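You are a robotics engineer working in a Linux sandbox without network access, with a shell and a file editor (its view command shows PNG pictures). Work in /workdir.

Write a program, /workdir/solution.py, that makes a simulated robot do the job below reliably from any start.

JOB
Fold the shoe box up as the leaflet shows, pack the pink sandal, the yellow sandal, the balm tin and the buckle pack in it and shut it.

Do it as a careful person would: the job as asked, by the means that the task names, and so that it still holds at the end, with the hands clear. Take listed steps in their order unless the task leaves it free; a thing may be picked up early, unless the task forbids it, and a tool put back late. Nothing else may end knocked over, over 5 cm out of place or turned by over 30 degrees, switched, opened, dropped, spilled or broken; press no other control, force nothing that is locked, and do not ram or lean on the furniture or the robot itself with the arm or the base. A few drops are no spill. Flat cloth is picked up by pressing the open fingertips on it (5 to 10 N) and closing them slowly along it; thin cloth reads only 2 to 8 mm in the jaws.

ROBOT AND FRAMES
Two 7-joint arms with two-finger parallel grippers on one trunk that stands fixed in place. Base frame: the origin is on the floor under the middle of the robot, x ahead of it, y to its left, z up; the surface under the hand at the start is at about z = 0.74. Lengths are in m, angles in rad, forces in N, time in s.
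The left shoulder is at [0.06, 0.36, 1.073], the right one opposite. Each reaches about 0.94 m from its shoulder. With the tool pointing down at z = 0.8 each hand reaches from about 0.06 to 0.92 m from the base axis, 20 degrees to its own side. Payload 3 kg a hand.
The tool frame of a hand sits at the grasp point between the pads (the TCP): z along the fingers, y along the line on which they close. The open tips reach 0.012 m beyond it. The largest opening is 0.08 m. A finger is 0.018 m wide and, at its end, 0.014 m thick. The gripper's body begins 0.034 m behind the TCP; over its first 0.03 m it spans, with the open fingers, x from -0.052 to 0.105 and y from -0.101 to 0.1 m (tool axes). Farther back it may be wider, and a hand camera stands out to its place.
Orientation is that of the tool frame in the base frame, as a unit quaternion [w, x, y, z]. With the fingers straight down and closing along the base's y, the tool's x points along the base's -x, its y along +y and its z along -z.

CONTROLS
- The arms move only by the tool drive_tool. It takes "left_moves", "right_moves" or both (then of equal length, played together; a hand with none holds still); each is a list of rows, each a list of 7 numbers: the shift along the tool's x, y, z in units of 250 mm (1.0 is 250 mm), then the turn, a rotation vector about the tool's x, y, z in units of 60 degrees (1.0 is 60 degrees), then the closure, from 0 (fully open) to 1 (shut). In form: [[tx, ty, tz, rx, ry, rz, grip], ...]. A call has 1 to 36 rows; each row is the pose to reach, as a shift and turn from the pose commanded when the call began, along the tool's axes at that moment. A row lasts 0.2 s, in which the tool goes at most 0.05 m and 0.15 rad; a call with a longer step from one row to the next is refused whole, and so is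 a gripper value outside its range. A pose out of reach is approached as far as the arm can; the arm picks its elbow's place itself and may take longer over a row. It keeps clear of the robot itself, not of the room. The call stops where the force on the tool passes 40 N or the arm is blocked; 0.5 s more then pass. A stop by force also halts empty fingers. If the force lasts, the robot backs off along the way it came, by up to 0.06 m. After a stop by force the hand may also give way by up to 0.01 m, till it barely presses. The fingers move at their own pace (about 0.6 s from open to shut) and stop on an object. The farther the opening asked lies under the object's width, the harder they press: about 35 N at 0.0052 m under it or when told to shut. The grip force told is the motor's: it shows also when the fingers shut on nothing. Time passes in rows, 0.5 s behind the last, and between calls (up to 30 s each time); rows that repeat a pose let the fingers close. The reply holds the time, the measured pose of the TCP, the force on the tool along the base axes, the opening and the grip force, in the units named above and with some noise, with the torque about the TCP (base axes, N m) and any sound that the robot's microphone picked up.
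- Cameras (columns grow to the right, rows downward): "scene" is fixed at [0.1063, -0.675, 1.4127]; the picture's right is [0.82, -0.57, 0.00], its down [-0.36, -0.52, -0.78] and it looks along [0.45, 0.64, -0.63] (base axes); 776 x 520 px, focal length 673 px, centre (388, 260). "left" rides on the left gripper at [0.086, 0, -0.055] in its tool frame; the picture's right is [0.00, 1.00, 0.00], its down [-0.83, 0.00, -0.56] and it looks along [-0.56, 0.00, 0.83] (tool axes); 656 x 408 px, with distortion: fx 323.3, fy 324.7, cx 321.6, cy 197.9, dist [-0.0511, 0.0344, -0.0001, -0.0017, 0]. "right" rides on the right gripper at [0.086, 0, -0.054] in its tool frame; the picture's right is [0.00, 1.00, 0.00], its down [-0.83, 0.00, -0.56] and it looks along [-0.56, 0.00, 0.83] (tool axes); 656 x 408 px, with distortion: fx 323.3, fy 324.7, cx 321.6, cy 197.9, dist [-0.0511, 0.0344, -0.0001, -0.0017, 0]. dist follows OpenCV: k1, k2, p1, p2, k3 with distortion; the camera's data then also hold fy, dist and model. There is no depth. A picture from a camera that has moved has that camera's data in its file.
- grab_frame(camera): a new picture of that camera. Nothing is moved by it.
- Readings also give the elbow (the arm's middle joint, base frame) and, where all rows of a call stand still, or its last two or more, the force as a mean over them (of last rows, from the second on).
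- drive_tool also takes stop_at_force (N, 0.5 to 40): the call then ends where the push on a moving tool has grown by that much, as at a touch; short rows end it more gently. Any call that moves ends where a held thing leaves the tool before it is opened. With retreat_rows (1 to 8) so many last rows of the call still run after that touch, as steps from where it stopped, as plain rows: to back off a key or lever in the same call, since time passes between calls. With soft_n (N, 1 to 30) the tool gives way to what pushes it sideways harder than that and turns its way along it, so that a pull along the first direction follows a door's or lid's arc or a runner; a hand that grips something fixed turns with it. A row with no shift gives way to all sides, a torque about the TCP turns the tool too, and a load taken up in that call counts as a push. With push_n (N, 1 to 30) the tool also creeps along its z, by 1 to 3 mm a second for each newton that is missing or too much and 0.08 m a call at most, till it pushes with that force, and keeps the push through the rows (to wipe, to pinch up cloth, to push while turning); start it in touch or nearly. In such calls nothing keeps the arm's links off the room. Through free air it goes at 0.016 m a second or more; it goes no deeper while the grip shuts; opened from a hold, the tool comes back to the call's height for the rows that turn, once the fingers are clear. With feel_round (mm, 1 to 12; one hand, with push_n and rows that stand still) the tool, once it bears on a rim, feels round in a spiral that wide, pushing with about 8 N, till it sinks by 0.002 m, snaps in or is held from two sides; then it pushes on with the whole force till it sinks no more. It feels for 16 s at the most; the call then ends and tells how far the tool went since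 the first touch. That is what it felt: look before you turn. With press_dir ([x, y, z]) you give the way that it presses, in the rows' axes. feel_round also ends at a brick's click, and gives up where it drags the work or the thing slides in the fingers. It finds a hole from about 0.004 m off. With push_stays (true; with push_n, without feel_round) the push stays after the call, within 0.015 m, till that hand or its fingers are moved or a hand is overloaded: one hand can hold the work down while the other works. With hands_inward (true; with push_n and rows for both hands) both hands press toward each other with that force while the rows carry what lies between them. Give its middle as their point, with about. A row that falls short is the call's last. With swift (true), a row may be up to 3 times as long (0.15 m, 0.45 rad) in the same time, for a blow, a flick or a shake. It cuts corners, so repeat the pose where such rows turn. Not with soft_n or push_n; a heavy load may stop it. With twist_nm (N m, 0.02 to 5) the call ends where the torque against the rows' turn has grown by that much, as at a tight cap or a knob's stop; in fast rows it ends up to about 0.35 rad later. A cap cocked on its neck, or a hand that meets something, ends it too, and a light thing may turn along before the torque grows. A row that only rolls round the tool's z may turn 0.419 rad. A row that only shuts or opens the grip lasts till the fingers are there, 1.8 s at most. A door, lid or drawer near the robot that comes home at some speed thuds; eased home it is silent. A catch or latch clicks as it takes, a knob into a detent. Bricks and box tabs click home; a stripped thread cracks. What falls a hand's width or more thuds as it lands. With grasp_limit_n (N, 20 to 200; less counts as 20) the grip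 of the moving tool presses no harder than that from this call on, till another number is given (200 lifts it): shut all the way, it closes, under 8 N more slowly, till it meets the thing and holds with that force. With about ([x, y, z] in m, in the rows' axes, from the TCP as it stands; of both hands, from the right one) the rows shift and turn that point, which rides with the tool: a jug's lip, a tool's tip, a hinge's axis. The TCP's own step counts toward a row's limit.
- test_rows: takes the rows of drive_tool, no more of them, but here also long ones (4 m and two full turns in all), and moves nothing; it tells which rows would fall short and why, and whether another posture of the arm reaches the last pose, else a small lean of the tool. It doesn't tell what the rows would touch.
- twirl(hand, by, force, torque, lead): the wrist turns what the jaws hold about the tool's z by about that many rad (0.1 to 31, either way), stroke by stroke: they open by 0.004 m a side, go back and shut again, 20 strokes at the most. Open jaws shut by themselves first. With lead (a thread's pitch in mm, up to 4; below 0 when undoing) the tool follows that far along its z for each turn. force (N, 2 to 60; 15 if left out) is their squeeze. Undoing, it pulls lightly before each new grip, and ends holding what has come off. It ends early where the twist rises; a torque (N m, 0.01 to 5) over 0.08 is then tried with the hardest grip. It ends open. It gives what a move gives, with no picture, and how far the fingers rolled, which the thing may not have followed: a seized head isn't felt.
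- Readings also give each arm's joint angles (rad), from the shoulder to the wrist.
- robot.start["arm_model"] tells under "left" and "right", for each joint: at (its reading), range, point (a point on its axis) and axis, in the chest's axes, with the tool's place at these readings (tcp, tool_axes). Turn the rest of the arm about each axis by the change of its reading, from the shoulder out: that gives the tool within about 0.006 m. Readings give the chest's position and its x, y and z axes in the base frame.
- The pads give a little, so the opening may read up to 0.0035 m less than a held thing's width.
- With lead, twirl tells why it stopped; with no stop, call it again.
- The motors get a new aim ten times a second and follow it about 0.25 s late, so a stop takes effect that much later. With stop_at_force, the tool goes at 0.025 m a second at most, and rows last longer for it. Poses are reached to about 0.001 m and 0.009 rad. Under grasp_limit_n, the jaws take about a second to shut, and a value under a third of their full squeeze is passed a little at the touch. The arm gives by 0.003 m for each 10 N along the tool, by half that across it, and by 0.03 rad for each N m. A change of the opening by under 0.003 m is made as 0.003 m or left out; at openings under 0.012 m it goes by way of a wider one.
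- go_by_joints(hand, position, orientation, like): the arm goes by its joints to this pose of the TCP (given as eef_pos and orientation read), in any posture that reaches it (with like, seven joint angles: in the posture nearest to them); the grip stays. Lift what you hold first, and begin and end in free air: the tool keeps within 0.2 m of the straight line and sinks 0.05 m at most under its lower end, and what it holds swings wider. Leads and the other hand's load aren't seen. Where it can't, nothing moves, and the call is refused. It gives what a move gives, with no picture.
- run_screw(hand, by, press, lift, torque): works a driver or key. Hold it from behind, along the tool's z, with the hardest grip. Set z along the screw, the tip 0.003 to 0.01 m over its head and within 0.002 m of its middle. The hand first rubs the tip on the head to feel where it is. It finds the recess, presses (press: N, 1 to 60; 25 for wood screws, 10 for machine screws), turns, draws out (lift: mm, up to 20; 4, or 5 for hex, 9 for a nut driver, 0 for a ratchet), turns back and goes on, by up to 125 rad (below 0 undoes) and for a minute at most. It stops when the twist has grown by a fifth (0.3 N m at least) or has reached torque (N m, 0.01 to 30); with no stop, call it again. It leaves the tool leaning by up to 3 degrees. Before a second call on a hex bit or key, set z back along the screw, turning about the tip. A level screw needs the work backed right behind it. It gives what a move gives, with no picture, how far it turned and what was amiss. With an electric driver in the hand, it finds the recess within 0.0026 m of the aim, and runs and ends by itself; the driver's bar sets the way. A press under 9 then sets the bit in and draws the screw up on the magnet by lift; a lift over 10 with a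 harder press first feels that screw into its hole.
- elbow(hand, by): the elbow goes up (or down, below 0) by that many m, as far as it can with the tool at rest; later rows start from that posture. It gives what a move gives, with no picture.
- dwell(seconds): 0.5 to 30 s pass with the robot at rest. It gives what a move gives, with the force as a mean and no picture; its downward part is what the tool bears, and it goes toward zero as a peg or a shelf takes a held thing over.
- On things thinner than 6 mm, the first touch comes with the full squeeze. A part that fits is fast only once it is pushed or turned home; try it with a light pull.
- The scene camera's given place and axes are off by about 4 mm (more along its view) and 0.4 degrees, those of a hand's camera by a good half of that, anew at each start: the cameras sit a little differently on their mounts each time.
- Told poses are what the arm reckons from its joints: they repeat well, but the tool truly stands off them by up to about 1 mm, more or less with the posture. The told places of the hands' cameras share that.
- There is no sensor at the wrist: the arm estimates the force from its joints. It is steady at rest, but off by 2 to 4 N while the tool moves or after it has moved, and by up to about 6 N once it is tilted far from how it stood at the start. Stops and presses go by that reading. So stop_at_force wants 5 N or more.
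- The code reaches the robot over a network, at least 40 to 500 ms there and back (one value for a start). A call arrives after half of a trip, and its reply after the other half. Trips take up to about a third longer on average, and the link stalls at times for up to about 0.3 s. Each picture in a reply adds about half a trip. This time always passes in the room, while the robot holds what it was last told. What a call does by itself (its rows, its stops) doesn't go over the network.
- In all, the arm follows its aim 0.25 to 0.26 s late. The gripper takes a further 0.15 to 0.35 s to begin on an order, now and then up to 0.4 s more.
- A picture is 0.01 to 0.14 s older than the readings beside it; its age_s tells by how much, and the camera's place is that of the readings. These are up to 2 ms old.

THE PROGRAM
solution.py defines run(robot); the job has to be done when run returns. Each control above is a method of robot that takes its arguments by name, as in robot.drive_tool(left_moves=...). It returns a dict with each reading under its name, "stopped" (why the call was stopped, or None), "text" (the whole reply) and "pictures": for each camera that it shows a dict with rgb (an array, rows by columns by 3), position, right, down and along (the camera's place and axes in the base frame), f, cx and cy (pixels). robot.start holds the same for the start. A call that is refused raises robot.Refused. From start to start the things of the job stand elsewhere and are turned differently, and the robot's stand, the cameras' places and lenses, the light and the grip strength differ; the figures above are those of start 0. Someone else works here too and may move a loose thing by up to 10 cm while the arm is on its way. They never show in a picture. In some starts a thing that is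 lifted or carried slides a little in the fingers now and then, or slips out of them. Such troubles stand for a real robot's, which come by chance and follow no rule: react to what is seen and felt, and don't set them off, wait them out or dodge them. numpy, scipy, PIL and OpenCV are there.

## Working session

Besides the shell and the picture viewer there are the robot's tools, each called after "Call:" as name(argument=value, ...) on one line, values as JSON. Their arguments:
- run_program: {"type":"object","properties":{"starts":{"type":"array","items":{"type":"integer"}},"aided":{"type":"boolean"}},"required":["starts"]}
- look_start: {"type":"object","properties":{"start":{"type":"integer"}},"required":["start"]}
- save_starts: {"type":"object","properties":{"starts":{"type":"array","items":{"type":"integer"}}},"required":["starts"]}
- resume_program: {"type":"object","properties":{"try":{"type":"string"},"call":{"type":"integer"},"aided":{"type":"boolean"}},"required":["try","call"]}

Start 0 reads:
clock: 0.0
left_eef_pos: [0.4926, 0.2745, 1.041]
left_orientation: [0.0, 0.001, 1.0, 0.0]
left_force: [0.0, 0.0, 0.0]
left_moment: [0.0, 0.0, 0.0]
left_finger_gap: 0.0799
left_gripper_force: 0.0
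left_joint angles: [0.079, -0.286, 0.113, 2.463, 0.038, 0.965, 0.164]
left_elbow: [0.0489, 0.3521, 1.3992]
right_eef_pos: [0.6417, -0.1565, 1.0057]
right_orientation: [0.0, 0.001, 1.0, 0.0]
right_force: [0.0, 0.0, 0.0]
right_moment: [0.0, 0.0, 0.0]
right_finger_gap: 0.0799
right_gripper_force: 0.2
right_joint angles: [0.248, 0.267, 0.096, 1.89, -0.03, 0.984, 0.358]
right_elbow: [0.2159, -0.3129, 1.3561]
chest position: [0.0, 0.0003, 1.0731]
chest axes: [[1.0, -0.0002, 0.0], [0.0002, 1.0, 0.0], [0.0, 0.0, 1.0]]
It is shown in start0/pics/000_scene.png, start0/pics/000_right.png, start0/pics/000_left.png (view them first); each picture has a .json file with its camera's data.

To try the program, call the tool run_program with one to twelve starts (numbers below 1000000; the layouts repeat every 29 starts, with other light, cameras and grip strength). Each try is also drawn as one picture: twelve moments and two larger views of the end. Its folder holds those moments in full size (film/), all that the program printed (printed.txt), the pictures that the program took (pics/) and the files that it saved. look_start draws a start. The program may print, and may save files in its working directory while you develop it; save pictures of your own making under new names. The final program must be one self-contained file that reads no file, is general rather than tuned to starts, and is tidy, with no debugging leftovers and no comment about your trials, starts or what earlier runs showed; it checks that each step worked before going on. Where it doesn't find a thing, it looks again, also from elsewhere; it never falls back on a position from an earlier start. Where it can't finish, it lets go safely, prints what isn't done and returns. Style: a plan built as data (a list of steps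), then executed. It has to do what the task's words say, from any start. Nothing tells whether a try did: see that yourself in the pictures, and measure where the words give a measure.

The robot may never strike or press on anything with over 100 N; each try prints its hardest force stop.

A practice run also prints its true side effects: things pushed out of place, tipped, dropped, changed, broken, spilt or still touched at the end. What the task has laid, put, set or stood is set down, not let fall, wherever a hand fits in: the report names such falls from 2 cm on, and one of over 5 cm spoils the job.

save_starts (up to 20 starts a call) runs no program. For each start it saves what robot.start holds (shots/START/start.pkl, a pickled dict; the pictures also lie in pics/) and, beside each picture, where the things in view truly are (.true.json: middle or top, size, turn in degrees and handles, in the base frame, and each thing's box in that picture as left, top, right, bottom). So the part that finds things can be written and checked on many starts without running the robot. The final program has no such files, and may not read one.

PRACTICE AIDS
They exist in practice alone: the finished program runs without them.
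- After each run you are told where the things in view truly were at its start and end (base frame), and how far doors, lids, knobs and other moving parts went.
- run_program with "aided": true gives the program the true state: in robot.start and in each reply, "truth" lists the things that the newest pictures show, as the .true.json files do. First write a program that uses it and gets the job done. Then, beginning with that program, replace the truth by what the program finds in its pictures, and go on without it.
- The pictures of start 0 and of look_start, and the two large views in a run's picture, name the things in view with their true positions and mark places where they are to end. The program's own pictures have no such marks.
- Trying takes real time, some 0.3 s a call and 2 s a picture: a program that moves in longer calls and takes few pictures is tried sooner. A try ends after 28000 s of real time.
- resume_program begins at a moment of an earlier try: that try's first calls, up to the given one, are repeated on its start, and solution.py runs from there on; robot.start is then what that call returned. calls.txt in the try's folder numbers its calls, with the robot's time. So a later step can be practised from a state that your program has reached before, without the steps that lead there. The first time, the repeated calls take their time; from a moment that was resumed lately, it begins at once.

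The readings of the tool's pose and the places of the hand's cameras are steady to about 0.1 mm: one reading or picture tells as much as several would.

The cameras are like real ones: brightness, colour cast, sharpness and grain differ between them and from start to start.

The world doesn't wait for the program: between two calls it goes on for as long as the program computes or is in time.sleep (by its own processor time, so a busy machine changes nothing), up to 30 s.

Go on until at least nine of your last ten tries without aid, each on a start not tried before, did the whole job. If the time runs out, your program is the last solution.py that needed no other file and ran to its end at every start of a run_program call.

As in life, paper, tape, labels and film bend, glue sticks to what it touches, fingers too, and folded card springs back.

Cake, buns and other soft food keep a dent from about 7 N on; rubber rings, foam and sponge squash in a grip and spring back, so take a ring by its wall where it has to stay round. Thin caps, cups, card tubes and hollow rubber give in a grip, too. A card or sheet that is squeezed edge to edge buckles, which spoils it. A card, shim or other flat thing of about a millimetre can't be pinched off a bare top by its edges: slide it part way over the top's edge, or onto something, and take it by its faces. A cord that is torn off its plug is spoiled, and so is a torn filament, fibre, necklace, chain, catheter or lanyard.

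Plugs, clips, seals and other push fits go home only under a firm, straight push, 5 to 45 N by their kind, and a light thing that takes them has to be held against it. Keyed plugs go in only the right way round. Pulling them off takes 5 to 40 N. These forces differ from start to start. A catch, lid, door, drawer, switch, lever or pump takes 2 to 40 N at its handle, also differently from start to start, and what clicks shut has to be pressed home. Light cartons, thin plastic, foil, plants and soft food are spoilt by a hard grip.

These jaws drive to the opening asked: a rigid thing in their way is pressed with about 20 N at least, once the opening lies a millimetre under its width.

```bash
cd /workdir; ls -laR . | head -50; cat start0/pics/*.json; nproc; free -g; python3 -V
```

```text
.:
total 16
drwxr-xr-x  4 agent agent 4096 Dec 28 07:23 .
drwxr-xr-x 22 root  root  4096 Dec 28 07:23 ..
drwxr-xr-x  2 agent agent 4096 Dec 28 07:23 pics
drwxr-xr-x  3 agent agent 4096 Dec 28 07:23 start0

./pics:
total 8
drwxr-xr-x 2 agent agent 4096 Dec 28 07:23 .
drwxr-xr-x 4 agent agent 4096 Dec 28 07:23 ..

./start0:
total 12
drwxr-xr-x 3 agent agent 4096 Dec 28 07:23 .
drwxr-xr-x 4 agent agent 4096 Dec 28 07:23 ..
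drwxr-xr-x 2 agent agent 4096 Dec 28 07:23 pics

./start0/pics:
total 1280
drwxr-xr-x 2 agent agent   4096 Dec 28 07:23 .
drwxr-xr-x 3 agent agent   4096 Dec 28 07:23 ..
-rw-r--r-- 1 agent agent    276 Jan  1  1970 000_left.json
-rw-r--r-- 1 agent agent 386716 Jan  1  1970 000_left.png
-rw-r--r-- 1 agent agent    276 Jan  1  1970 000_right.json
-rw-r--r-- 1 agent agent 399465 Jan  1  1970 000_right.png
-rw-r--r-- 1 agent agent    196 Jan  1  1970 000_scene.json
-rw-r--r-- 1 agent agent 495830 Jan  1  1970 000_scene.png
{"position": [0.4064, 0.2747, 1.0962], "right": [0.0011, 1.0, 0.0005], "down": [0.8277, -0.0012, 0.5611], "along": [0.5611, -0.0003, -0.8277], "f": 323.3, "cx": 321.6, "cy": 197.9, "fy": 324.7, "dist": [-0.0511, 0.0344, -0.0001, -0.0017, 0], "model": "radial", "age_s": 0.035}{"position": [0.5569, -0.1556, 1.0608], "right": [0.0008, 1.0, 0.0009], "down": [0.8272, -0.0011, 0.5619], "along": [0.5619, 0.0003, -0.8272], "f": 323.3, "cx": 321.6, "cy": 197.9, "fy": 324.7, "dist": [-0.0511, 0.0344, -0.0001, -0.0017, 0], "model": "radial", "age_s": 0.025}{"position": [0.1063, -0.675, 1.4127], "right": [0.8183, -0.5748, 0.0], "down": [-0.3621, -0.5155, -0.7766], "along": [0.4464, 0.6355, -0.63], "f": 673.4, "cx": 388.0, "cy": 260.0, "age_s": 0.055}2
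               total        used        free      shared  buff/cache   available
Mem:               3           0           3           0           0           3
Swap:              0           0           0
Python 3.13.15
```

View /workdir/start0/pics/000_scene.png

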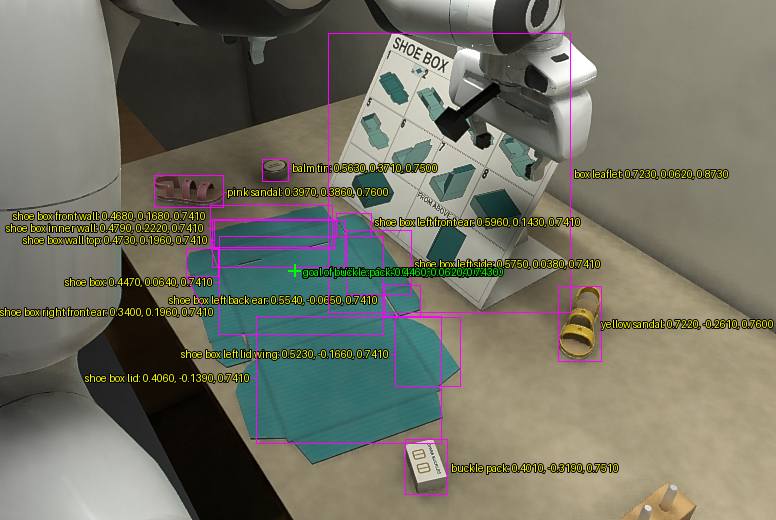

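View /workdir/start0/pics/000_right.png

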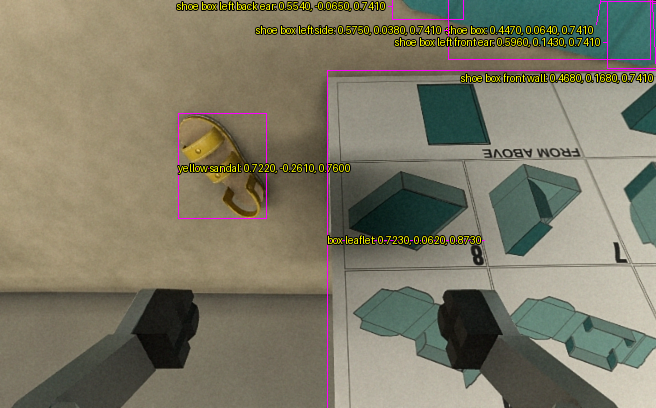

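View /workdir/start0/pics/000_left.png

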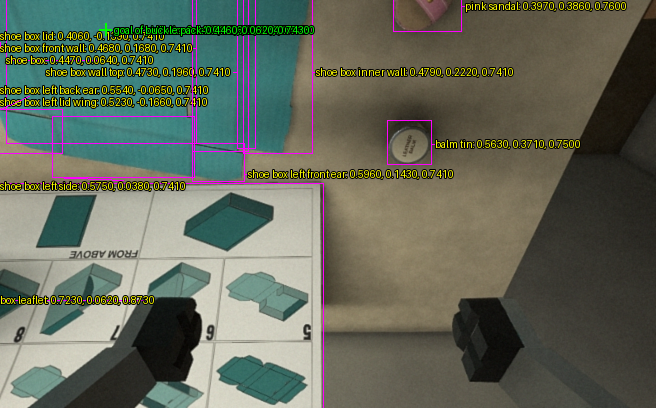

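Call:
save_starts(starts=[0,1,2,3,4,5,6,7,8,9,10,11,12,13,14])

```text
shots/0: start.pkl, pics/000_scene.true.json, pics/000_right.true.json, pics/000_left.true.json
shots/1: start.pkl, pics/000_scene.true.json, pics/000_right.true.json, pics/000_left.true.json
shots/2: start.pkl, pics/000_scene.true.json, pics/000_right.true.json, pics/000_left.true.json
shots/3: start.pkl, pics/000_scene.true.json, pics/000_right.true.json, pics/000_left.true.json
shots/4: start.pkl, pics/000_scene.true.json, pics/000_right.true.json, pics/000_left.true.json
shots/5: start.pkl, pics/000_scene.true.json, pics/000_right.true.json, pics/000_left.true.json
shots/6: start.pkl, pics/000_scene.true.json, pics/000_right.true.json, pics/000_left.true.json
shots/7: start.pkl, pics/000_scene.true.json, pics/000_right.true.json, pics/000_left.true.json
shots/8: start.pkl, pics/000_scene.true.json, pics/000_right.true.json, pics/000_left.true.json
shots/9: start.pkl, pics/000_scene.true.json, pics/000_right.true.json, pics/000_left.true.json
shots/10: start.pkl, pics/000_scene.true.json, pics/000_right.true.json, pics/000_left.true.json
shots/11: start.pkl, pics/000_scene.true.json, pics/000_right.true.json, pics/000_left.true.json
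shots/12: start.pkl, pics/000_scene.true.json, pics/000_right.true.json, pics/000_left.true.json
shots/13: start.pkl, pics/000_scene.true.json, pics/000_right.true.json, pics/000_left.true.json
shots/14: start.pkl, pics/000_scene.true.json, pics/000_right.true.json, pics/000_left.true.json
```

Call:
look_start(start=1)

```text
clock: 0.0
left_eef_pos: [0.5749, 0.2315, 1.0219]
left_orientation: [-0.001, -0.001, 1.0, 0.0]
left_force: [0.0, 0.0, 0.0]
left_moment: [0.0, 0.0, 0.0]
left_finger_gap: 0.08
left_gripper_force: 0.1
left_joint angles: [0.145, 0.005, 0.099, 2.196, 0.0, 0.944, 0.246]
left_elbow: [0.142, 0.3401, 1.3889]
right_eef_pos: [0.4991, -0.2426, 0.9876]
right_orientation: [-0.001, 0.0, 1.0, 0.0]
right_force: [0.0, 0.0, 0.0]
right_moment: [0.0, 0.0, 0.0]
right_finger_gap: 0.08
right_gripper_force: 0.1
right_joint angles: [0.162, -0.162, 0.099, 2.489, 0.023, 0.815, 0.244]
right_elbow: [0.0879, -0.347, 1.398]
chest position: [0.0, 0.0, 1.073]
chest axes: [[1.0, 0.0, 0.0], [0.0, 1.0, 0.0], [0.0, 0.0, 1.0]]
pictures: runs/002_start1/pics/000_scene.png, runs/002_start1/pics/000_right.png, runs/002_start1/pics/000_left.png
```

```bash
cd /workdir; cat shots/0/pics/000_scene.true.json | python3 -m json.tool --compact | sed 's/},{/},\n{/g'; ls -R shots/0 runs; python3 -c "
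import pickle
d=pickle.load(open('shots/0/start.pkl','rb'))
for k,v in d.items():
    if k=='pictures':
        for c,p in v.items(): print(c,{a:(b.shape if hasattr(b,'shape') and b.ndim==3 else b) for a,b in p.items()})
    else: print(k,repr(v))
"
```

```text
{"time_s":0.0,"things":[{"name":"shoe box","centre":[0.447,0.064,0.741],"size":[0.213,0.163,0.003],"yaw":169.0,"tilt":0,"foot_top_z":[0.74,0.743],"box":[219,236,383,334]},
{"name":"pink sandal","centre":[0.397,0.386,0.76],"size":[0.122,0.048,0.039],"yaw":-42.0,"tilt":0,"foot_top_z":[0.74,0.779],"box":[154,175,223,207]},
{"name":"shoe box inside","top":[0.446,0.062,0.743],"size":[0.186,0.126],"yaw":169.0},
{"name":"yellow sandal","centre":[0.722,-0.261,0.76],"size":[0.122,0.048,0.039],"yaw":-149.0,"tilt":0,"foot_top_z":[0.74,0.779],"box":[558,286,601,361]},
{"name":"balm tin","centre":[0.563,0.371,0.75],"size":[0.048,0.048,0.021],"yaw":171.0,"tilt":0,"foot_top_z":[0.74,0.761],"box":[262,159,288,181]},
{"name":"buckle pack","centre":[0.401,-0.319,0.751],"size":[0.052,0.034,0.022],"yaw":-111.0,"tilt":0,"foot_top_z":[0.74,0.762],"box":[405,439,447,494]},
{"name":"shoe box left lid wing","centre":[0.523,-0.166,0.741],"handles":[[0.535,-0.18,0.741]],"moves":"turns","axis":[-0.2,-0.98,0.0],"pivot":[0.505,-0.159,0.741],"now":0.0,"shut_open":[90.0,0.0],"box":[395,317,460,386]},
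{"name":"shoe box left back ear","centre":[0.554,-0.065,0.741],"handles":[[0.54,-0.084,0.741]],"moves":"turns","axis":[-0.98,0.2,0.0],"pivot":[0.56,-0.039,0.741],"now":0.0,"shut_open":[90.0,0.0],"box":[384,285,420,317]},
{"name":"box leaflet","centre":[0.723,0.062,0.873],"size":[0.42,0.193,0.265],"yaw":-89.0,"tilt":0,"foot_top_z":[0.74,1.005],"box":[328,33,570,312]},
{"name":"shoe box inner wall","centre":[0.479,0.222,0.741],"handles":[[0.482,0.238,0.741]],"moves":"turns","axis":[0.98,-0.2,0.0],"pivot":[0.474,0.199,0.741],"now":-0.0,"shut_open":[90.0,0.0],"box":[210,205,332,247]},
{"name":"shoe box wall top","centre":[0.473,0.196,0.741],"moves":"turns","axis":[0.98,-0.2,0.0],"pivot":[0.473,0.192,0.741],"now":-0.0,"shut_open":[90.0,0.0],"box":[214,219,334,249]},
{"name":"shoe box front wall","centre":[0.468,0.168,0.741],"moves":"turns","axis":[0.98,-0.2,0.0],"pivot":[0.463,0.144,0.741],"now":-0.0,"shut_open":[90.0,0.0],"box":[212,220,345,267]},
{"name":"shoe box left side","centre":[0.575,0.038,0.741],"moves":"turns","axis":[-0.2,-0.98,0.0],"pivot":[0.551,0.043,0.741],"now":0.0,"shut_open":[90.0,0.0],"box":[346,230,411,294]},
{"name":"shoe box left front ear","centre":[0.596,0.143,0.741],"handles":[[0.591,0.168,0.741]],"moves":"turns","axis":[0.98,-0.2,0.0],"pivot":[0.591,0.115,0.741],"now":-0.0,"shut_open":[90.0,0.0],"box":[336,213,371,236]},
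{"name":"shoe box right front ear","centre":[0.34,0.196,0.741],"handles":[[0.348,0.217,0.741]],"moves":"turns","axis":[0.98,-0.2,0.0],"pivot":[0.333,0.167,0.741],"now":-0.0,"shut_open":[90.0,0.0],"box":[186,248,218,276]},
{"name":"shoe box lid","centre":[0.406,-0.139,0.741],"moves":"turns","axis":[-0.98,0.2,0.0],"pivot":[0.421,-0.064,0.741],"now":0.0,"shut_open":[90.0,0.0],"box":[256,316,441,443]}]}
runs:
002_start1

runs/002_start1:
pics

runs/002_start1/pics:
000_left.json
000_left.png
000_right.json
000_right.png
000_scene.json
000_scene.png

shots/0:
pics
start.pkl

shots/0/pics:
000_left.json
000_left.png
000_left.true.json
000_right.json
000_right.png
000_right.true.json
000_scene.json
000_scene.png
000_scene.true.json
stopped None
text 'clock: 0.0\nleft_eef_pos: [0.4926, 0.2745, 1.041]\nleft_orientation: [0.0, 0.001, 1.0, 0.0]\nleft_force: [0.0, 0.0, 0.0]\nleft_moment: [0.0, 0.0, 0.0]\nleft_finger_gap: 0.0799\nleft_gripper_force: 0.0\nleft_joint angles: [0.079, -0.286, 0.113, 2.463, 0.038, 0.965, 0.164]\nleft_elbow: [0.0489, 0.3521, 1.3992]\nright_eef_pos: [0.6417, -0.1565, 1.0057]\nright_orientation: [0.0, 0.001, 1.0, 0.0]\nright_force: [0.0, 0.0, 0.0]\nright_moment: [0.0, 0.0, 0.0]\nright_finger_gap: 0.0799\nright_gripper_force: 0.2\nright_joint angles: [0.248, 0.267, 0.096, 1.89, -0.03, 0.984, 0.358]\nright_elbow: [0.2159, -0.3129, 1.3561]\nchest position: [0.0, 0.0003, 1.0731]\nchest axes: [[1.0, -0.0002, 0.0], [0.0002, 1.0, 0.0], [0.0, 0.0, 1.0]]'
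clock 0.0
left_eef_pos [0.4926, 0.2745, 1.041]
left_orientation [0.0, 0.001, 1.0, 0.0]
left_force [0.0, 0.0, 0.0]
left_moment [0.0, 0.0, 0.0]
left_finger_gap 0.0799
left_gripper_force 0.0
left_joint angles [0.079, -0.286, 0.113, 2.463, 0.038, 0.965, 0.164]
left_elbow [0.0489, 0.3521, 1.3992]
right_eef_pos [0.6417, -0.1565, 1.0057]
right_orientation [0.0, 0.001, 1.0, 0.0]
right_force [0.0, 0.0, 0.0]
right_moment [0.0, 0.0, 0.0]
right_finger_gap 0.0799
right_gripper_force 0.2
right_joint angles [0.248, 0.267, 0.096, 1.89, -0.03, 0.984, 0.358]
right_elbow [0.2159, -0.3129, 1.3561]
chest position [0.0, 0.0003, 1.0731]
chest axes [[1.0, -0.0002, 0.0], [0.0002, 1.0, 0.0], [0.0, 0.0, 1.0]]
scene {'position': array([ 0.1063, -0.675 ,  1.4127]), 'right': array([ 0.8183, -0.5748,  0.    ]), 'down': array([-0.3621, -0.5155, -0.7766]), 'along': array([ 0.4464,  0.6355, -0.63  ]), 'f': 673.4, 'cx': 388.0, 'cy': 260.0, 'age_s': 0.055, 'rgb': (520, 776, 3)}
right {'position': array([ 0.5569, -0.1556,  1.0608]), 'right': array([8.e-04, 1.e+00, 9.e-04]), 'down': array([ 0.8272, -0.0011,  0.5619]), 'along': array([ 5.619e-01,  3.000e-04, -8.272e-01]), 'f': 323.3, 'cx': 321.6, 'cy': 197.9, 'fy': 324.7, 'dist': array([-0.0511,  0.0344, -0.0001, -0.0017,  0.    ]), 'model': 'radial', 'age_s': 0.025, 'rgb': (408, 656, 3)}
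left {'position': array([0.4064, 0.2747, 1.0962]), 'right': array([1.1e-03, 1.0e+00, 5.0e-04]), 'down': array([ 0.8277, -0.0012,  0.5611]), 'along': array([ 5.611e-01, -3.000e-04, -8.277e-01]), 'f': 323.3, 'cx': 321.6, 'cy': 197.9, 'fy': 324.7, 'dist': array([-0.0511,  0.0344, -0.0001, -0.0017,  0.    ]), 'model': 'radial', 'age_s': 0.035, 'rgb': (408, 656, 3)}
arm_model {'left': {'at': [0.07819, -0.28606, 0.11292, 2.46214, 0.03927, 0.96482, 0.16336], 'range': [[-2.86234, 2.86234], [-1.72788, 1.72788], [-2.86234, 2.86234], [0.10472, 3.03687], [-2.86234, 2.86234], [-0.57596, 3.12414], [-3.64774, 2.07694]], 'point': [[0.06, 0.36, 0.0], [0.06, 0.36, 0.0], [-0.0289, 0.367, 0.3032], [0.0488, 0.3516, 0.3263], [0.4058, 0.289, 0.1751], [0.4058, 0.289, 0.1751], [0.4926, 0.2746, 0.068]], 'axis': [[0.0, 0.0, -1.0], [0.0782, 0.9969, 0.0], [0.2813, -0.0221, -0.9594], [0.1854, 0.9821, 0.0318], [-0.8105, 0.1346, 0.5701], [0.1635, 0.9865, -0.0004], [0.0007, 0.0003, 1.0]], 'slides': [False, False, False, False, False, False, False], 'tcp': [0.4925, 0.2746, -0.032], 'tool_axes': [[-1.0, 0.0009, 0.0007], [0.0009, 1.0, -0.0003], [-0.0007, -0.0003, -1.0]]}, 'right': {'at': [0.24784, 0.26704, 0.09529, 1.89054, -0.03019, 0.98489, 0.35727], 'range': [[-2.86234, 2.86234], [-1.72788, 1.72788], [-2.86234, 2.86234], [0.10472, 3.03687], [-2.86234, 2.86234], [-0.57596, 3.12414], [-3.64774, 2.07694]], 'point': [[0.06, -0.36, 0.0], [0.06, -0.36, 0.0], [0.1408, -0.3395, 0.3048], [0.2157, -0.3125, 0.2831], [0.5592, -0.1872, 0.1397], [0.5592, -0.1872, 0.1397], [0.6417, -0.1565, 0.0327]], 'axis': [[0.0, 0.0, 1.0], [-0.2453, 0.9695, 0.0], [0.2558, 0.0647, 0.9646], [-0.3332, 0.9425, 0.0251], [0.7811, 0.2909, -0.5526], [-0.349, 0.9371, -0.0001], [0.0005, 0.0001, -1.0]], 'slides': [False, False, False, False,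 False, False, False], 'tcp': [0.6418, -0.1565, -0.0673], 'tool_axes': [[-1.0, 0.0008, -0.0005], [0.0008, 1.0, 0.0001], [0.0005, 0.0001, -1.0]]}}
```

View /workdir/runs/002_start1/pics/000_scene.png

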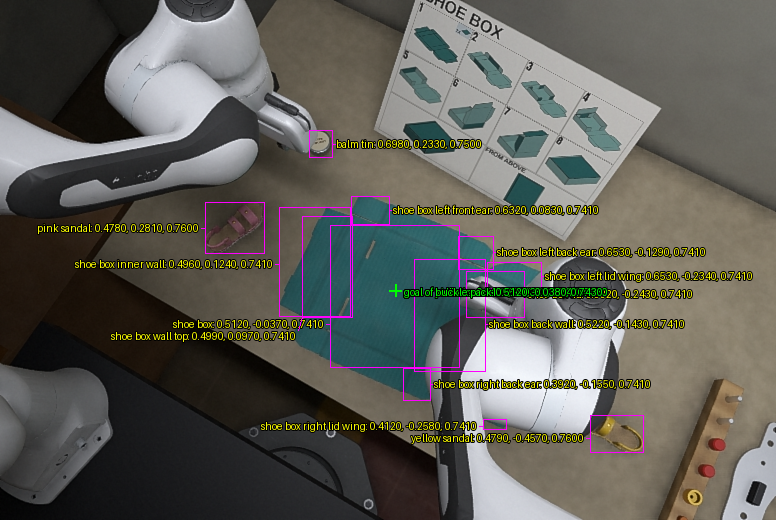

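Call:
save_starts(starts=[15,16,17,18,19,20,21,22,23,24,25,26,27,28])

```text
shots/15: start.pkl, pics/000_scene.true.json, pics/000_right.true.json, pics/000_left.true.json
shots/16: start.pkl, pics/000_scene.true.json, pics/000_right.true.json, pics/000_left.true.json
shots/17: start.pkl, pics/000_scene.true.json, pics/000_right.true.json, pics/000_left.true.json
shots/18: start.pkl, pics/000_scene.true.json, pics/000_right.true.json, pics/000_left.true.json
shots/19: start.pkl, pics/000_scene.true.json, pics/000_right.true.json, pics/000_left.true.json
shots/20: start.pkl, pics/000_scene.true.json, pics/000_right.true.json, pics/000_left.true.json
shots/21: start.pkl, pics/000_scene.true.json, pics/000_right.true.json, pics/000_left.true.json
shots/22: start.pkl, pics/000_scene.true.json, pics/000_right.true.json, pics/000_left.true.json
shots/23: start.pkl, pics/000_scene.true.json, pics/000_right.true.json, pics/000_left.true.json
shots/24: start.pkl, pics/000_scene.true.json, pics/000_right.true.json, pics/000_left.true.json
shots/25: start.pkl, pics/000_scene.true.json, pics/000_right.true.json, pics/000_left.true.json
shots/26: start.pkl, pics/000_scene.true.json, pics/000_right.true.json, pics/000_left.true.json
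shots/27: start.pkl, pics/000_scene.true.json, pics/000_right.true.json, pics/000_left.true.json
shots/28: start.pkl, pics/000_scene.true.json, pics/000_right.true.json, pics/000_left.true.json
```

```bash
cd /workdir; mkdir -p tmp; cat > tools_montage.py <<'E'
import pickle, numpy as np, cv2, sys
def load(s): return pickle.load(open(f'shots/{s}/start.pkl','rb'))
ims=[]
for s in range(12):
    im=load(s)['pictures']['scene']['rgb'][:,:,::-1].copy()
    cv2.putText(im,str(s),(10,40),0,1.3,(0,255,255),2)
    ims.append(cv2.resize(im,(582,390),interpolation=cv2.INTER_AREA))
cv2.imwrite('tmp/m.png',np.vstack([np.hstack(ims[i:i+3]) for i in range(0,12,3)]))
E
python3 tools_montage.py
```

```text
(no output)
```

View /workdir/tmp/m.png

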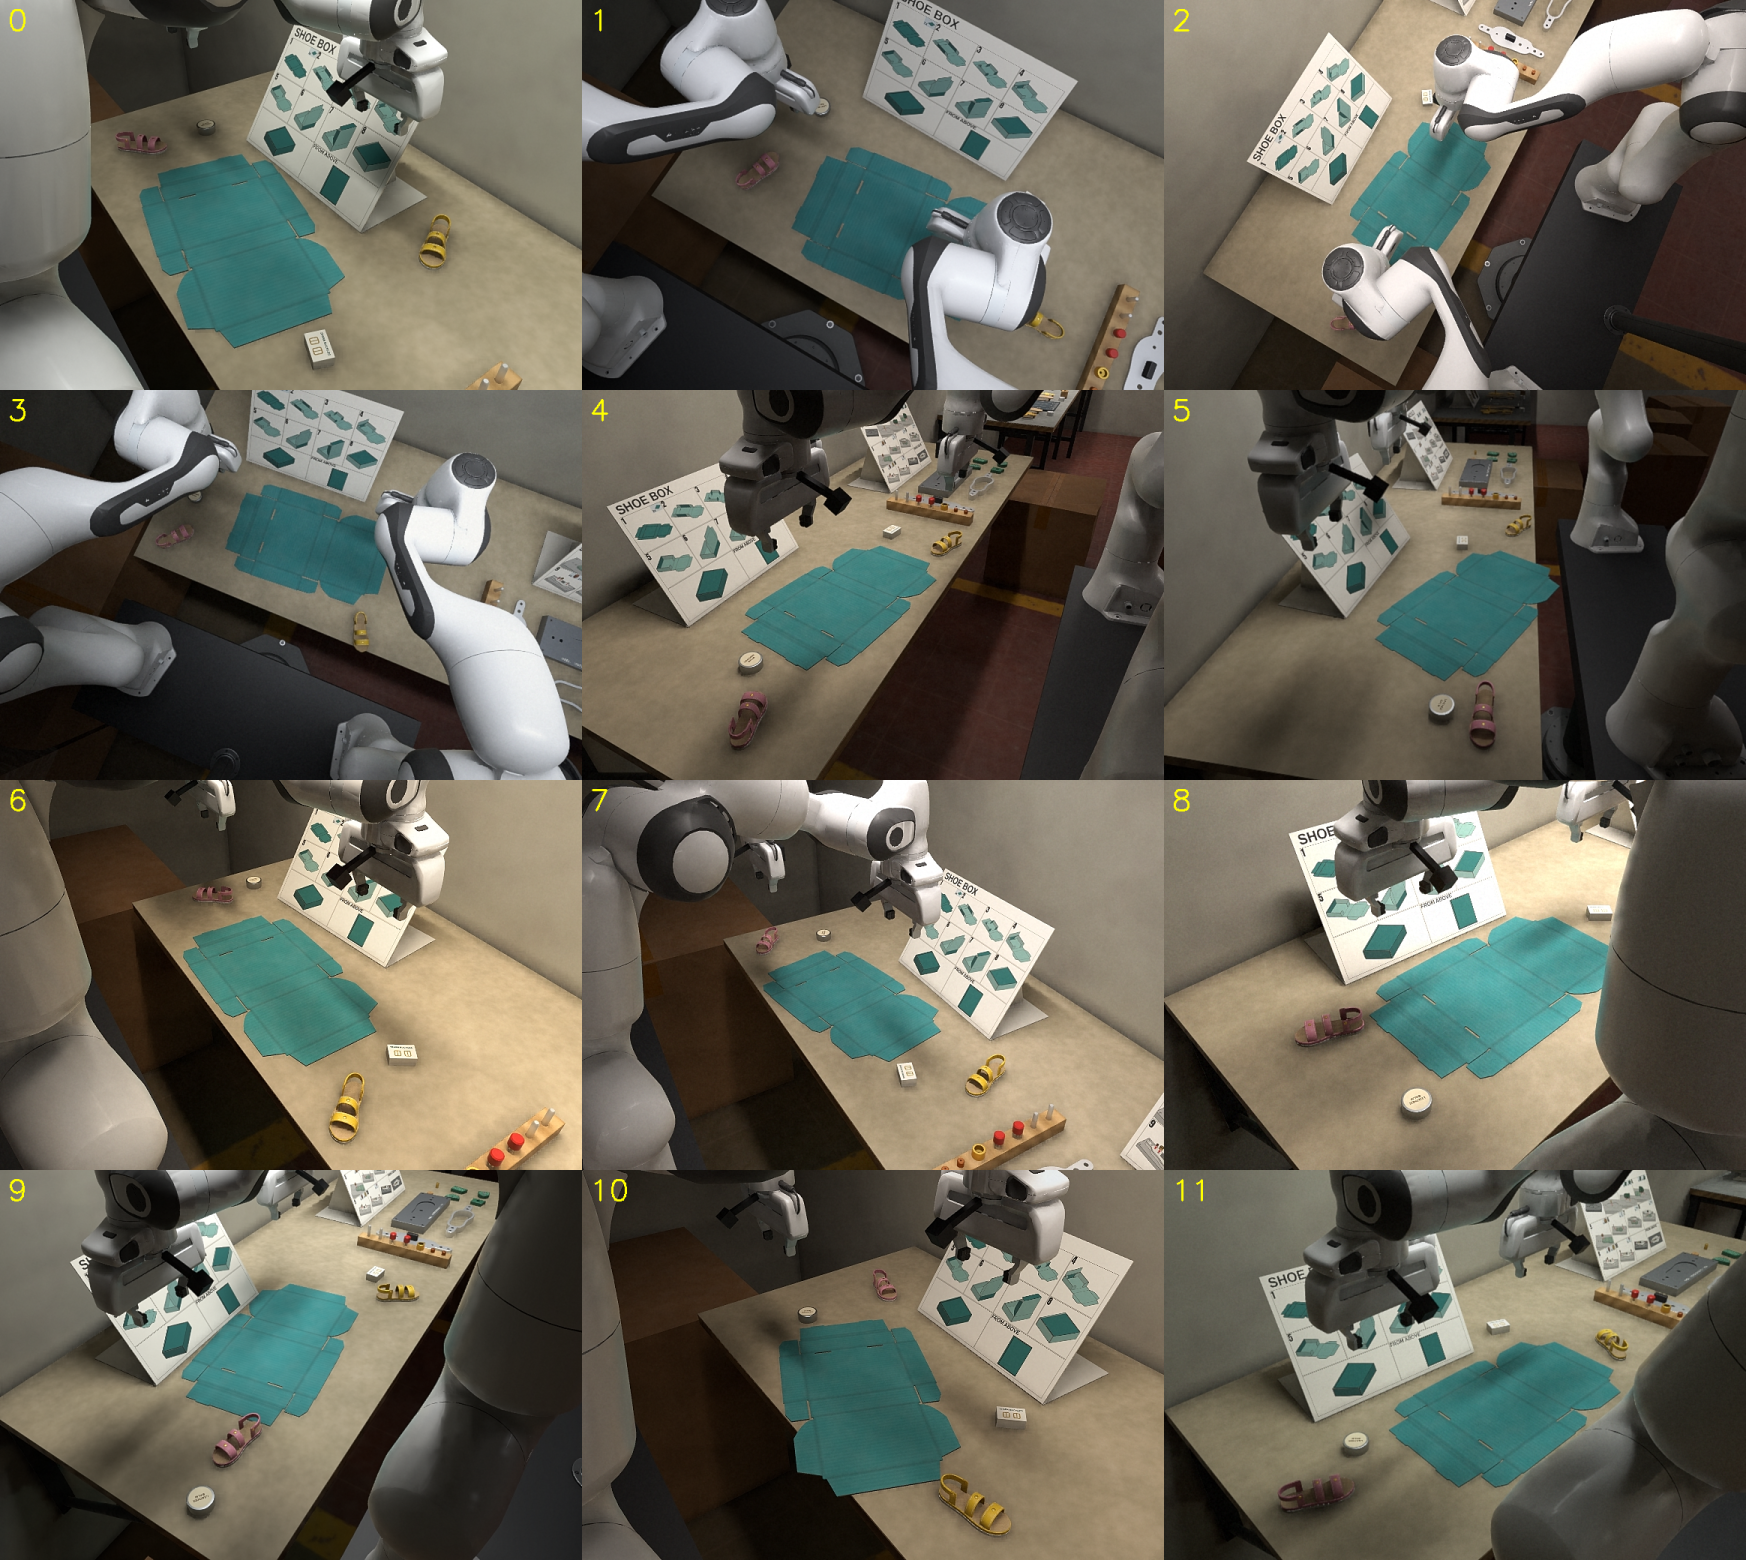

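```bash
cd /workdir; cat > tools_truth.py <<'E'
import json, glob, pickle, numpy as np
def truth(s):
    d={}
    for c in ('scene','left','right'):
        for t in json.load(open(f'shots/{s}/pics/000_{c}.true.json'))['things']:
            d[t['name']]=t
    return d
if __name__=='__main__':
    names=set()
    for s in range(29):
        d=truth(s); names|=set(d)
        o=f'{s:2d} '
        for n in ('shoe box','box leaflet','pink sandal','yellow sandal','balm tin','buckle pack'):
            t=d.get(n)
            o+= (f"| {t['centre'][0]:.3f} {t['centre'][1]:+.3f} {t['yaw']:+4.0f} " if t else '|        none       ')
        print(o, d['shoe box']['size'], d['shoe box']['foot_top_z'])
    print(sorted(names))
    for n in ('box leaflet','pink sandal','yellow sandal','balm tin','buckle pack','shoe box inside'):
        print(n,{tuple(truth(s)[n]['size']) for s in range(29) if n in truth(s)})
E
python3 tools_truth.py
```

```text
 0 | 0.447 +0.064 +169 | 0.723 +0.062  -89 | 0.397 +0.386  -42 | 0.722 -0.261 -149 | 0.563 +0.371 +171 | 0.401 -0.319 -111  [0.213, 0.163, 0.003] [0.74, 0.743]
 1 | 0.512 -0.037 -174 |        none       | 0.478 +0.281  -18 | 0.479 -0.457  +86 | 0.698 +0.233 +132 | 0.725 -0.339  +82  [0.213, 0.163, 0.003] [0.74, 0.743]
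 2 | 0.572 -0.012 +173 |        none       | 0.549 +0.382 -152 | 0.466 -0.420  -12 | 0.464 +0.259 -119 | 0.705 -0.372 +122  [0.213, 0.163, 0.003] [0.74, 0.743]
 3 | 0.541 +0.088 -176 |        none       | 0.404 +0.426  -39 | 0.344 -0.231 -156 | 0.553 +0.425  -90 | 0.566 -0.348  +30  [0.213, 0.163, 0.003] [0.74, 0.743]
 4 | 0.663 -0.010 +171 |        none       | 0.614 +0.337  -68 | 0.514 -0.421  +68 | 0.699 +0.229  -95 | 0.694 -0.425  +81  [0.213, 0.163, 0.003] [0.74, 0.743]
 5 | 0.437 +0.092 +151 | 0.771 -0.071  -98 | 0.351 +0.378  +91 | 0.302 -0.383  +53 | 0.429 +0.372  +76 | 0.476 -0.248  -82  [0.213, 0.163, 0.003] [0.74, 0.743]
 6 | 0.520 +0.083 +179 |        none       | 0.551 +0.420 +135 | 0.431 -0.363 -143 | 0.694 +0.428   -2 | 0.591 -0.322  -34  [0.213, 0.163, 0.003] [0.74, 0.743]
 7 | 0.630 +0.145 -170 |        none       | 0.557 +0.462 -135 | 0.753 -0.349 -165 | 0.729 +0.418 -124 | 0.609 -0.254  +69  [0.213, 0.163, 0.003] [0.74, 0.743]
 8 | 0.530 +0.039 +179 |        none       | 0.647 +0.299  +64 |        none       | 0.419 +0.292  +74 | 0.535 -0.367 -133  [0.213, 0.163, 0.003] [0.74, 0.743]
 9 | 0.530 +0.037 -172 |        none       | 0.432 +0.278  +83 | 0.364 -0.370 -143 | 0.409 +0.412  +54 | 0.462 -0.437  -94  [0.213, 0.163, 0.003] [0.74, 0.743]
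10 | 0.586 +0.103 +156 |        none       | 0.843 +0.347 -110 | 0.531 -0.304  -78 | 0.609 +0.344 +147 | 0.729 -0.200  -45  [0.213, 0.163, 0.003] [0.74, 0.743]
11 | 0.462 +0.055 +178 |        none       | 0.517 +0.427 -114 | 0.423 -0.350  -34 | 0.572 +0.310  +46 | 0.677 -0.215 -113  [0.213, 0.163, 0.003] [0.74, 0.743]
12 | 0.494 +0.050 +174 |        none       | 0.487 +0.390  -45 | 0.350 -0.331   -2 | 0.364 +0.364  -43 | 0.523 -0.348  +74  [0.213, 0.163, 0.003] [0.74, 0.743]
13 | 0.667 +0.134 +167 |        none       | 0.505 +0.386 -158 | 0.644 -0.375  -31 | 0.670 +0.388  +43 | 0.773 -0.283 +179  [0.213, 0.163, 0.003] [0.74, 0.743]
14 | 0.501 +0.037 +156 | 0.860 -0.155  -90 | 0.548 +0.347  +67 | 0.532 -0.386 -162 | 0.840 +0.193  +14 | 0.602 -0.239  +97  [0.213, 0.163, 0.003] [0.74, 0.743]
15 | 0.431 +0.125 -149 | 0.790 +0.112  -84 | 0.334 +0.388  +12 | 0.358 -0.315 -106 | 0.576 +0.348  +38 | 0.565 -0.357  -54  [0.213, 0.163, 0.003] [0.74, 0.743]
16 | 0.522 +0.097 -175 |        none       | 0.419 +0.385 +167 | 0.414 -0.405 -136 | 0.750 +0.258 -134 | 0.554 -0.323 -135  [0.213, 0.163, 0.003] [0.74, 0.743]
17 | 0.469 +0.123 -171 | 0.755 +0.003  -85 | 0.383 +0.381  -36 | 0.474 -0.382 +139 | 0.674 +0.360 +174 | 0.422 -0.237 -165  [0.213, 0.163, 0.003] [0.74, 0.743]
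18 | 0.464 +0.090 +161 | 0.786 -0.050  -97 | 0.437 +0.388 +169 | 0.514 -0.377  -60 | 0.660 +0.350 -106 | 0.394 -0.322 -146  [0.213, 0.163, 0.003] [0.74, 0.743]
19 | 0.601 +0.018 -156 |        none       | 0.548 +0.383   -4 | 0.642 -0.408 +122 | 0.532 +0.250 -144 | 0.516 -0.287  -79  [0.213, 0.163, 0.003] [0.74, 0.743]
20 | 0.455 +0.005 +148 | 0.808 -0.042  -98 | 0.447 +0.324   -2 | 0.548 -0.317 +159 | 0.717 +0.249  +19 | 0.570 -0.413  +91  [0.213, 0.163, 0.003] [0.74, 0.743]
21 | 0.343 +0.026 -176 | 0.683 -0.011 -101 | 0.406 +0.333  +70 | 0.489 -0.400  +79 | 0.612 +0.285  -44 | 0.389 -0.369   +1  [0.213, 0.163, 0.003] [0.74, 0.743]
22 | 0.608 +0.069 -154 |        none       | 0.626 +0.397 -164 | 0.517 -0.359  -37 | 0.799 +0.295   -2 | 0.766 -0.342  -41  [0.213, 0.163, 0.003] [0.74, 0.743]
23 | 0.534 +0.152 +145 |        none       | 0.732 +0.387  +10 | 0.699 -0.351 -111 | 0.434 +0.438  -72 | 0.457 -0.274 -132  [0.213, 0.163, 0.003] [0.74, 0.743]
24 | 0.469 +0.176 +175 |        none       | 0.390 +0.435  +29 | 0.378 -0.353 -130 | 0.712 +0.419 +132 | 0.533 -0.259   -9  [0.213, 0.163, 0.003] [0.74, 0.743]
25 | 0.461 +0.002 -165 |        none       | 0.465 +0.371 +157 | 0.465 -0.405  +47 | 0.572 +0.229 +165 | 0.607 -0.365 +103  [0.213, 0.163, 0.003] [0.74, 0.743]
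26 | 0.516 -0.081 +153 |        none       | 0.754 +0.349 -157 | 0.561 -0.476 -147 | 0.721 +0.181  -39 | 0.648 -0.329 -112  [0.213, 0.163, 0.003] [0.74, 0.743]
27 | 0.646 +0.015 +143 |        none       | 0.520 +0.363 +106 | 0.549 -0.391 -172 | 0.659 +0.323 -150 | 0.847 -0.217  +47  [0.213, 0.163, 0.003] [0.74, 0.743]
28 | 0.478 +0.096 +154 |        none       | 0.556 +0.397  +15 | 0.399 -0.361  -99 | 0.416 +0.346  -73 | 0.704 -0.319 +120  [0.213, 0.163, 0.003] [0.74, 0.743]
['balm tin', 'box leaflet', 'buckle pack', 'guide pin', 'pink sandal', 'shoe box', 'shoe box back wall', 'shoe box front wall', 'shoe box inner wall', 'shoe box inside', 'shoe box left back ear', 'shoe box left front ear', 'shoe box left lid wing', 'shoe box left side', 'shoe box lid', 'shoe box lid flap', 'shoe box right back ear', 'shoe box right front ear', 'shoe box right lid wing', 'shoe box right side', 'shoe box wall top', 'yellow sandal']
box leaflet {(0.42, 0.193, 0.265)}
pink sandal {(0.122, 0.048, 0.039)}
yellow sandal {(0.122, 0.048, 0.039)}
balm tin {(0.048, 0.048, 0.021)}
buckle pack {(0.052, 0.034, 0.022)}
shoe box inside {(0.186, 0.126)}
```

```bash
cd /workdir; cat > tmp/g.py <<'E'
import sys; sys.path.insert(0,'.')
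from tools_truth import *
acc={}
for s in range(29):
    d=truth(s); b=d['shoe box']; a=np.radians(b['yaw']-180)
    # refine yaw
    R=np.array([[np.cos(a),-np.sin(a),0],[np.sin(a),np.cos(a),0],[0,0,1]])
    c=np.array(b['centre']); c[2]=0.74
    for n,t in d.items():
        if n.startswith('shoe box ') :
            for k in ('centre','pivot','top'):
                if k in t: acc.setdefault((n,k),[]).append(R.T@(np.array(t[k])-c))
            if 'handles' in t: acc.setdefault((n,'handle'),[]).append(R.T@(np.array(t['handles'][0])-c))
            if 'axis' in t: acc.setdefault((n,'axis'),[]).append(R.T@(np.array(t['axis'])))
            if 'shut_open' in t: acc.setdefault((n,'so'),[]).append(np.array(t['shut_open'])/1000)
for k in sorted(acc):
    v=np.array(acc[k]); print(k,len(v),np.round(v.mean(0)*1000,1),np.round(v.std(0)*1000,1))
print([ (s,truth(s)['guide pin']) for s in range(29) if 'guide pin' in truth(s)])
E
python3 tmp/g.py
```

```text
('shoe box back wall', 'axis') 19 [-1000.7     1.5     0. ] [2.5 5.4 0. ]
('shoe box back wall', 'centre') 19 [-1.000e-01 -1.064e+02  1.100e+00] [0.6 0.4 0.2]
('shoe box back wall', 'pivot') 19 [ -0.1 -81.6   1.1] [0.6 0.4 0.2]
('shoe box back wall', 'so') 19 [90.  0.] [0. 0.]
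('shoe box front wall', 'axis') 26 [1000.6   -1.2    0. ] [2.8 6.4 0. ]
('shoe box front wall', 'centre') 26 [  0.  106.1   1. ] [0.6 0.4 0.2]
('shoe box front wall', 'pivot') 26 [-0.  81.5  1. ] [0.5 0.5 0.2]
('shoe box front wall', 'so') 26 [90.  0.] [0. 0.]
('shoe box inner wall', 'axis') 28 [1000.7   -1.2    0. ] [2.8 6.3 0. ]
('shoe box inner wall', 'centre') 28 [  0.2 161.5   1. ] [1.  0.3 0. ]
('shoe box inner wall', 'handle') 28 [1.000e-01 1.776e+02 1.000e+00] [1.1 0.3 0. ]
('shoe box inner wall', 'pivot') 28 [1.000e-01 1.373e+02 1.000e+00] [0.9 0.3 0.2]
('shoe box inner wall', 'so') 28 [90.  0.] [0. 0.]
('shoe box inside', 'top') 29 [-0.1 -1.8  3. ] [0.3 0.4 0. ]
('shoe box left back ear', 'axis') 20 [-1000.5     1.7     0. ] [2.7 5.9 0. ]
('shoe box left back ear', 'centre') 20 [ 130.7 -106.     1.1] [0.7 1.  0.2]
('shoe box left back ear', 'handle') 20 [ 120.9 -126.8    1.1] [0.8 0.9 0.2]
('shoe box left back ear', 'pivot') 20 [131.5 -78.5   1.1] [0.5 0.9 0.2]
('shoe box left back ear', 'so') 20 [90.  0.] [0. 0.]
('shoe box left front ear', 'axis') 22 [1000.7   -1.5    0. ] [2.8 6.5 0. ]
('shoe box left front ear', 'centre') 22 [131.1 107.1   1. ] [0.8 0.9 0.2]
('shoe box left front ear', 'handle') 22 [121.2 130.    1. ] [0.8 0.7 0.2]
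('shoe box left front ear', 'pivot') 22 [131.8  78.    1. ] [0.6 0.8 0.2]
('shoe box left front ear', 'so') 22 [90.  0.] [0. 0.]
('shoe box left lid wing', 'axis') 22 [   -1.6 -1000.2     0. ] [6.4 2.5 0. ]
('shoe box left lid wing', 'centre') 22 [ 120.6 -210.6    1. ] [1.2 0.8 0.2]
('shoe box left lid wing', 'handle') 22 [ 134.5 -221.9    1. ] [1.2 0.9 0.2]
('shoe box left lid wing', 'pivot') 22 [ 101.7 -207.6    1. ] [1.2 0.7 0.2]
('shoe box left lid wing', 'so') 22 [90.  0.] [0. 0.]
('shoe box left side', 'axis') 9 [ 8.0000e-01 -1.0014e+03  0.0000e+00] [6.6 2.1 0. ]
('shoe box left side', 'centre') 9 [1.311e+02 1.000e-01 1.000e+00] [0.3 0.7 0. ]
('shoe box left side', 'pivot') 9 [ 1.064e+02 -1.000e-01  1.000e+00] [0.4 0.6 0. ]
('shoe box left side', 'so') 9 [90.  0.] [0. 0.]
('shoe box lid', 'axis') 27 [-1000.8     1.3     0. ] [2.8 6.2 0. ]
('shoe box lid', 'centre') 27 [  -0.3 -207.3    1. ] [1.1 0.3 0. ]
('shoe box lid', 'pivot') 27 [  -0.2 -130.7    1. ] [0.8 0.4 0.2]
('shoe box lid', 'so') 27 [90.  0.] [0. 0.]
('shoe box lid flap', 'axis') 24 [-1000.7     1.5     0. ] [2.9 6.  0. ]
('shoe box lid flap', 'centre') 24 [  -0.6 -304.     1. ] [1.6 0.4 0. ]
('shoe box lid flap', 'handle') 24 [  -0.6 -316.6    1. ] [1.4 0.3 0. ]
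('shoe box lid flap', 'pivot') 24 [  -0.4 -283.7    1. ] [1.5 0.5 0. ]
('shoe box lid flap', 'so') 24 [90.  0.] [0. 0.]
('shoe box right back ear', 'axis') 8 [-1.0017e+03 -2.0000e-01  0.0000e+00] [2.9 4.9 0. ]
('shoe box right back ear', 'centre') 8 [-131.3 -105.6    1. ] [0.5 0.7 0. ]
('shoe box right back ear', 'handle') 8 [-127.  -126.6    1. ] [0.6 0.8 0. ]
('shoe box right back ear', 'pivot') 8 [-132.2  -78.2    1. ] [0.4 0.6 0. ]
('shoe box right back ear', 'so') 8 [90.  0.] [0. 0.]
('shoe box right front ear', 'axis') 22 [ 1.0004e+03 -4.0000e-01  0.0000e+00] [2.8 6.3 0. ]
('shoe box right front ear', 'centre') 22 [-130.9  107.4    1. ] [0.7 0.8 0. ]
('shoe box right front ear', 'handle') 22 [-126.8  130.3    1. ] [1.  0.7 0. ]
('shoe box right front ear', 'pivot') 22 [-131.7   78.1    1. ] [0.6 0.7 0. ]
('shoe box right front ear', 'so') 22 [90.  0.] [0. 0.]
('shoe box right lid wing', 'axis') 18 [1.0000e+00 1.0012e+03 0.0000e+00] [6.2 2.7 0. ]
('shoe box right lid wing', 'centre') 18 [-121.1 -210.4    1. ] [1.  0.6 0. ]
('shoe box right lid wing', 'handle') 18 [-135.2 -221.5    1. ] [1.1 0.5 0. ]
('shoe box right lid wing', 'pivot') 18 [-102.2 -207.3    1. ] [1.  0.5 0. ]
('shoe box right lid wing', 'so') 18 [90.  0.] [0. 0.]
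('shoe box right side', 'axis') 9 [1.0000e+00 1.0022e+03 0.0000e+00] [6.2 2.7 0. ]
('shoe box right side', 'centre') 9 [-131.3   -0.     1. ] [0.4 0.9 0. ]
('shoe box right side', 'pivot') 9 [-1.065e+02 -1.000e-01  1.000e+00] [0.3 0.7 0. ]
('shoe box right side', 'so') 9 [90.  0.] [0. 0.]
('shoe box wall top', 'axis') 28 [1000.7   -1.2    0. ] [2.8 6.3 0. ]
('shoe box wall top', 'centre') 28 [1.000e-01 1.341e+02 1.000e+00] [0.8 0.4 0.2]
('shoe box wall top', 'pivot') 28 [1.000e-01 1.305e+02 1.000e+00] [0.8 0.4 0.2]
('shoe box wall top', 'so') 28 [90.  0.] [0. 0.]
[(21, {'name': 'guide pin', 'centre': [0.517, -0.565, 0.782], 'size': [0.01, 0.01, 0.056], 'yaw': -90.0, 'tilt': 0, 'foot_top_z': [0.754, 0.81]})]
```

```bash
cd /workdir; cat > solution.py <<'E'
import numpy as np, cv2, pickle
from scipy.spatial.transform import Rotation as Rot

DOWN = np.diag([-1.0, 1.0, -1.0])
def rz(a): return Rot.from_euler('z', a, degrees=True).as_matrix()
def ry(a): return Rot.from_euler('y', a, degrees=True).as_matrix()
def rx(a): return Rot.from_euler('x', a, degrees=True).as_matrix()
def q2m(q): return Rot.from_quat([q[1], q[2], q[3], q[0]]).as_matrix()

class Bot:
    def __init__(s, robot):
        s.r = robot; s.last = robot.start
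        s.cmd = {h: s.pose(h) for h in ('left', 'right')}
        s.g = {'left': 0, 'right': 0}
    def pose(s, h): return np.array(s.last[h + '_eef_pos']), q2m(s.last[h + '_orientation'])
    def move(s, h, p, R, g=None, **kw):
        if g is not None: s.g[h] = g
        p0, R0 = s.cmd[h]
        d = R0.T @ (np.array(p) - p0); w = Rot.from_matrix(R0.T @ R).as_rotvec()
        n = int(max(np.linalg.norm(d) / 0.04, np.linalg.norm(w) / 0.13)) + 1
        rows = [list(d * k / n / 0.25) + list(w * k / n / (np.pi / 3)) + [s.g[h]] for k in range(1, n + 1)]
        s.last = s.r.drive_tool(**{h + '_moves': rows}, **kw)
        s.cmd[h] = (np.array(p), R)
        print(h, np.round(p, 3), s.last[h + '_eef_pos'], s.last['stopped'], list(s.last['pictures']))
        return s.last

def run(robot):
    b = Bot(robot)
    shots = []
    def snap(h):
        r = robot.grab_frame(camera=h); shots.append(r['pictures'][h]); return r
    b.move('right', [0.45, -0.35, 1.05], DOWN)
    print(b.last['text'])
    R = ry(-29) @ DOWN
    for y, z, x in ((0.06, 0.99, 0.43), (0.17, 1.02, 0.585), (0.06, 1.02, 0.585), (-0.05, 1.02, 0.585), (-0.05, 0.94, 0.55), (0.06, 0.94, 0.55), (0.17, 0.94, 0.55)):
        cam = np.array([x, y, z])
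        b.move('left', cam - R @ np.array([0.086, 0, -0.055]), R)
        r = snap('left')
    print(r['text'], r.keys())
    R = rz(-11) @ ry(34) @ DOWN
    b.move('left', [0.45, 0.2, 0.95], DOWN)
    B = rz(-11); c = np.array([0.447, 0.064, 0.74])
    for u, v, hh in ((0.05, -0.05, 0.42), (0.13, 0.1, 0.2), (-0.06, 0.1, 0.2), (-0.06, -0.08, 0.2), (0.13, -0.08, 0.2), (0.13, -0.24, 0.2), (-0.06, -0.24, 0.2)):
        cam = c + B @ np.array([u, v, hh])
        if v < -0.05: b.move('right', [0.45, -0.55, 1.1], DOWN)
        b.move('left', cam - R @ np.array([0.086, 0, -0.055]), R)
        snap('left')
    pickle.dump(shots, open('shots.pkl', 'wb'))
E
```

```text
(no output)
```

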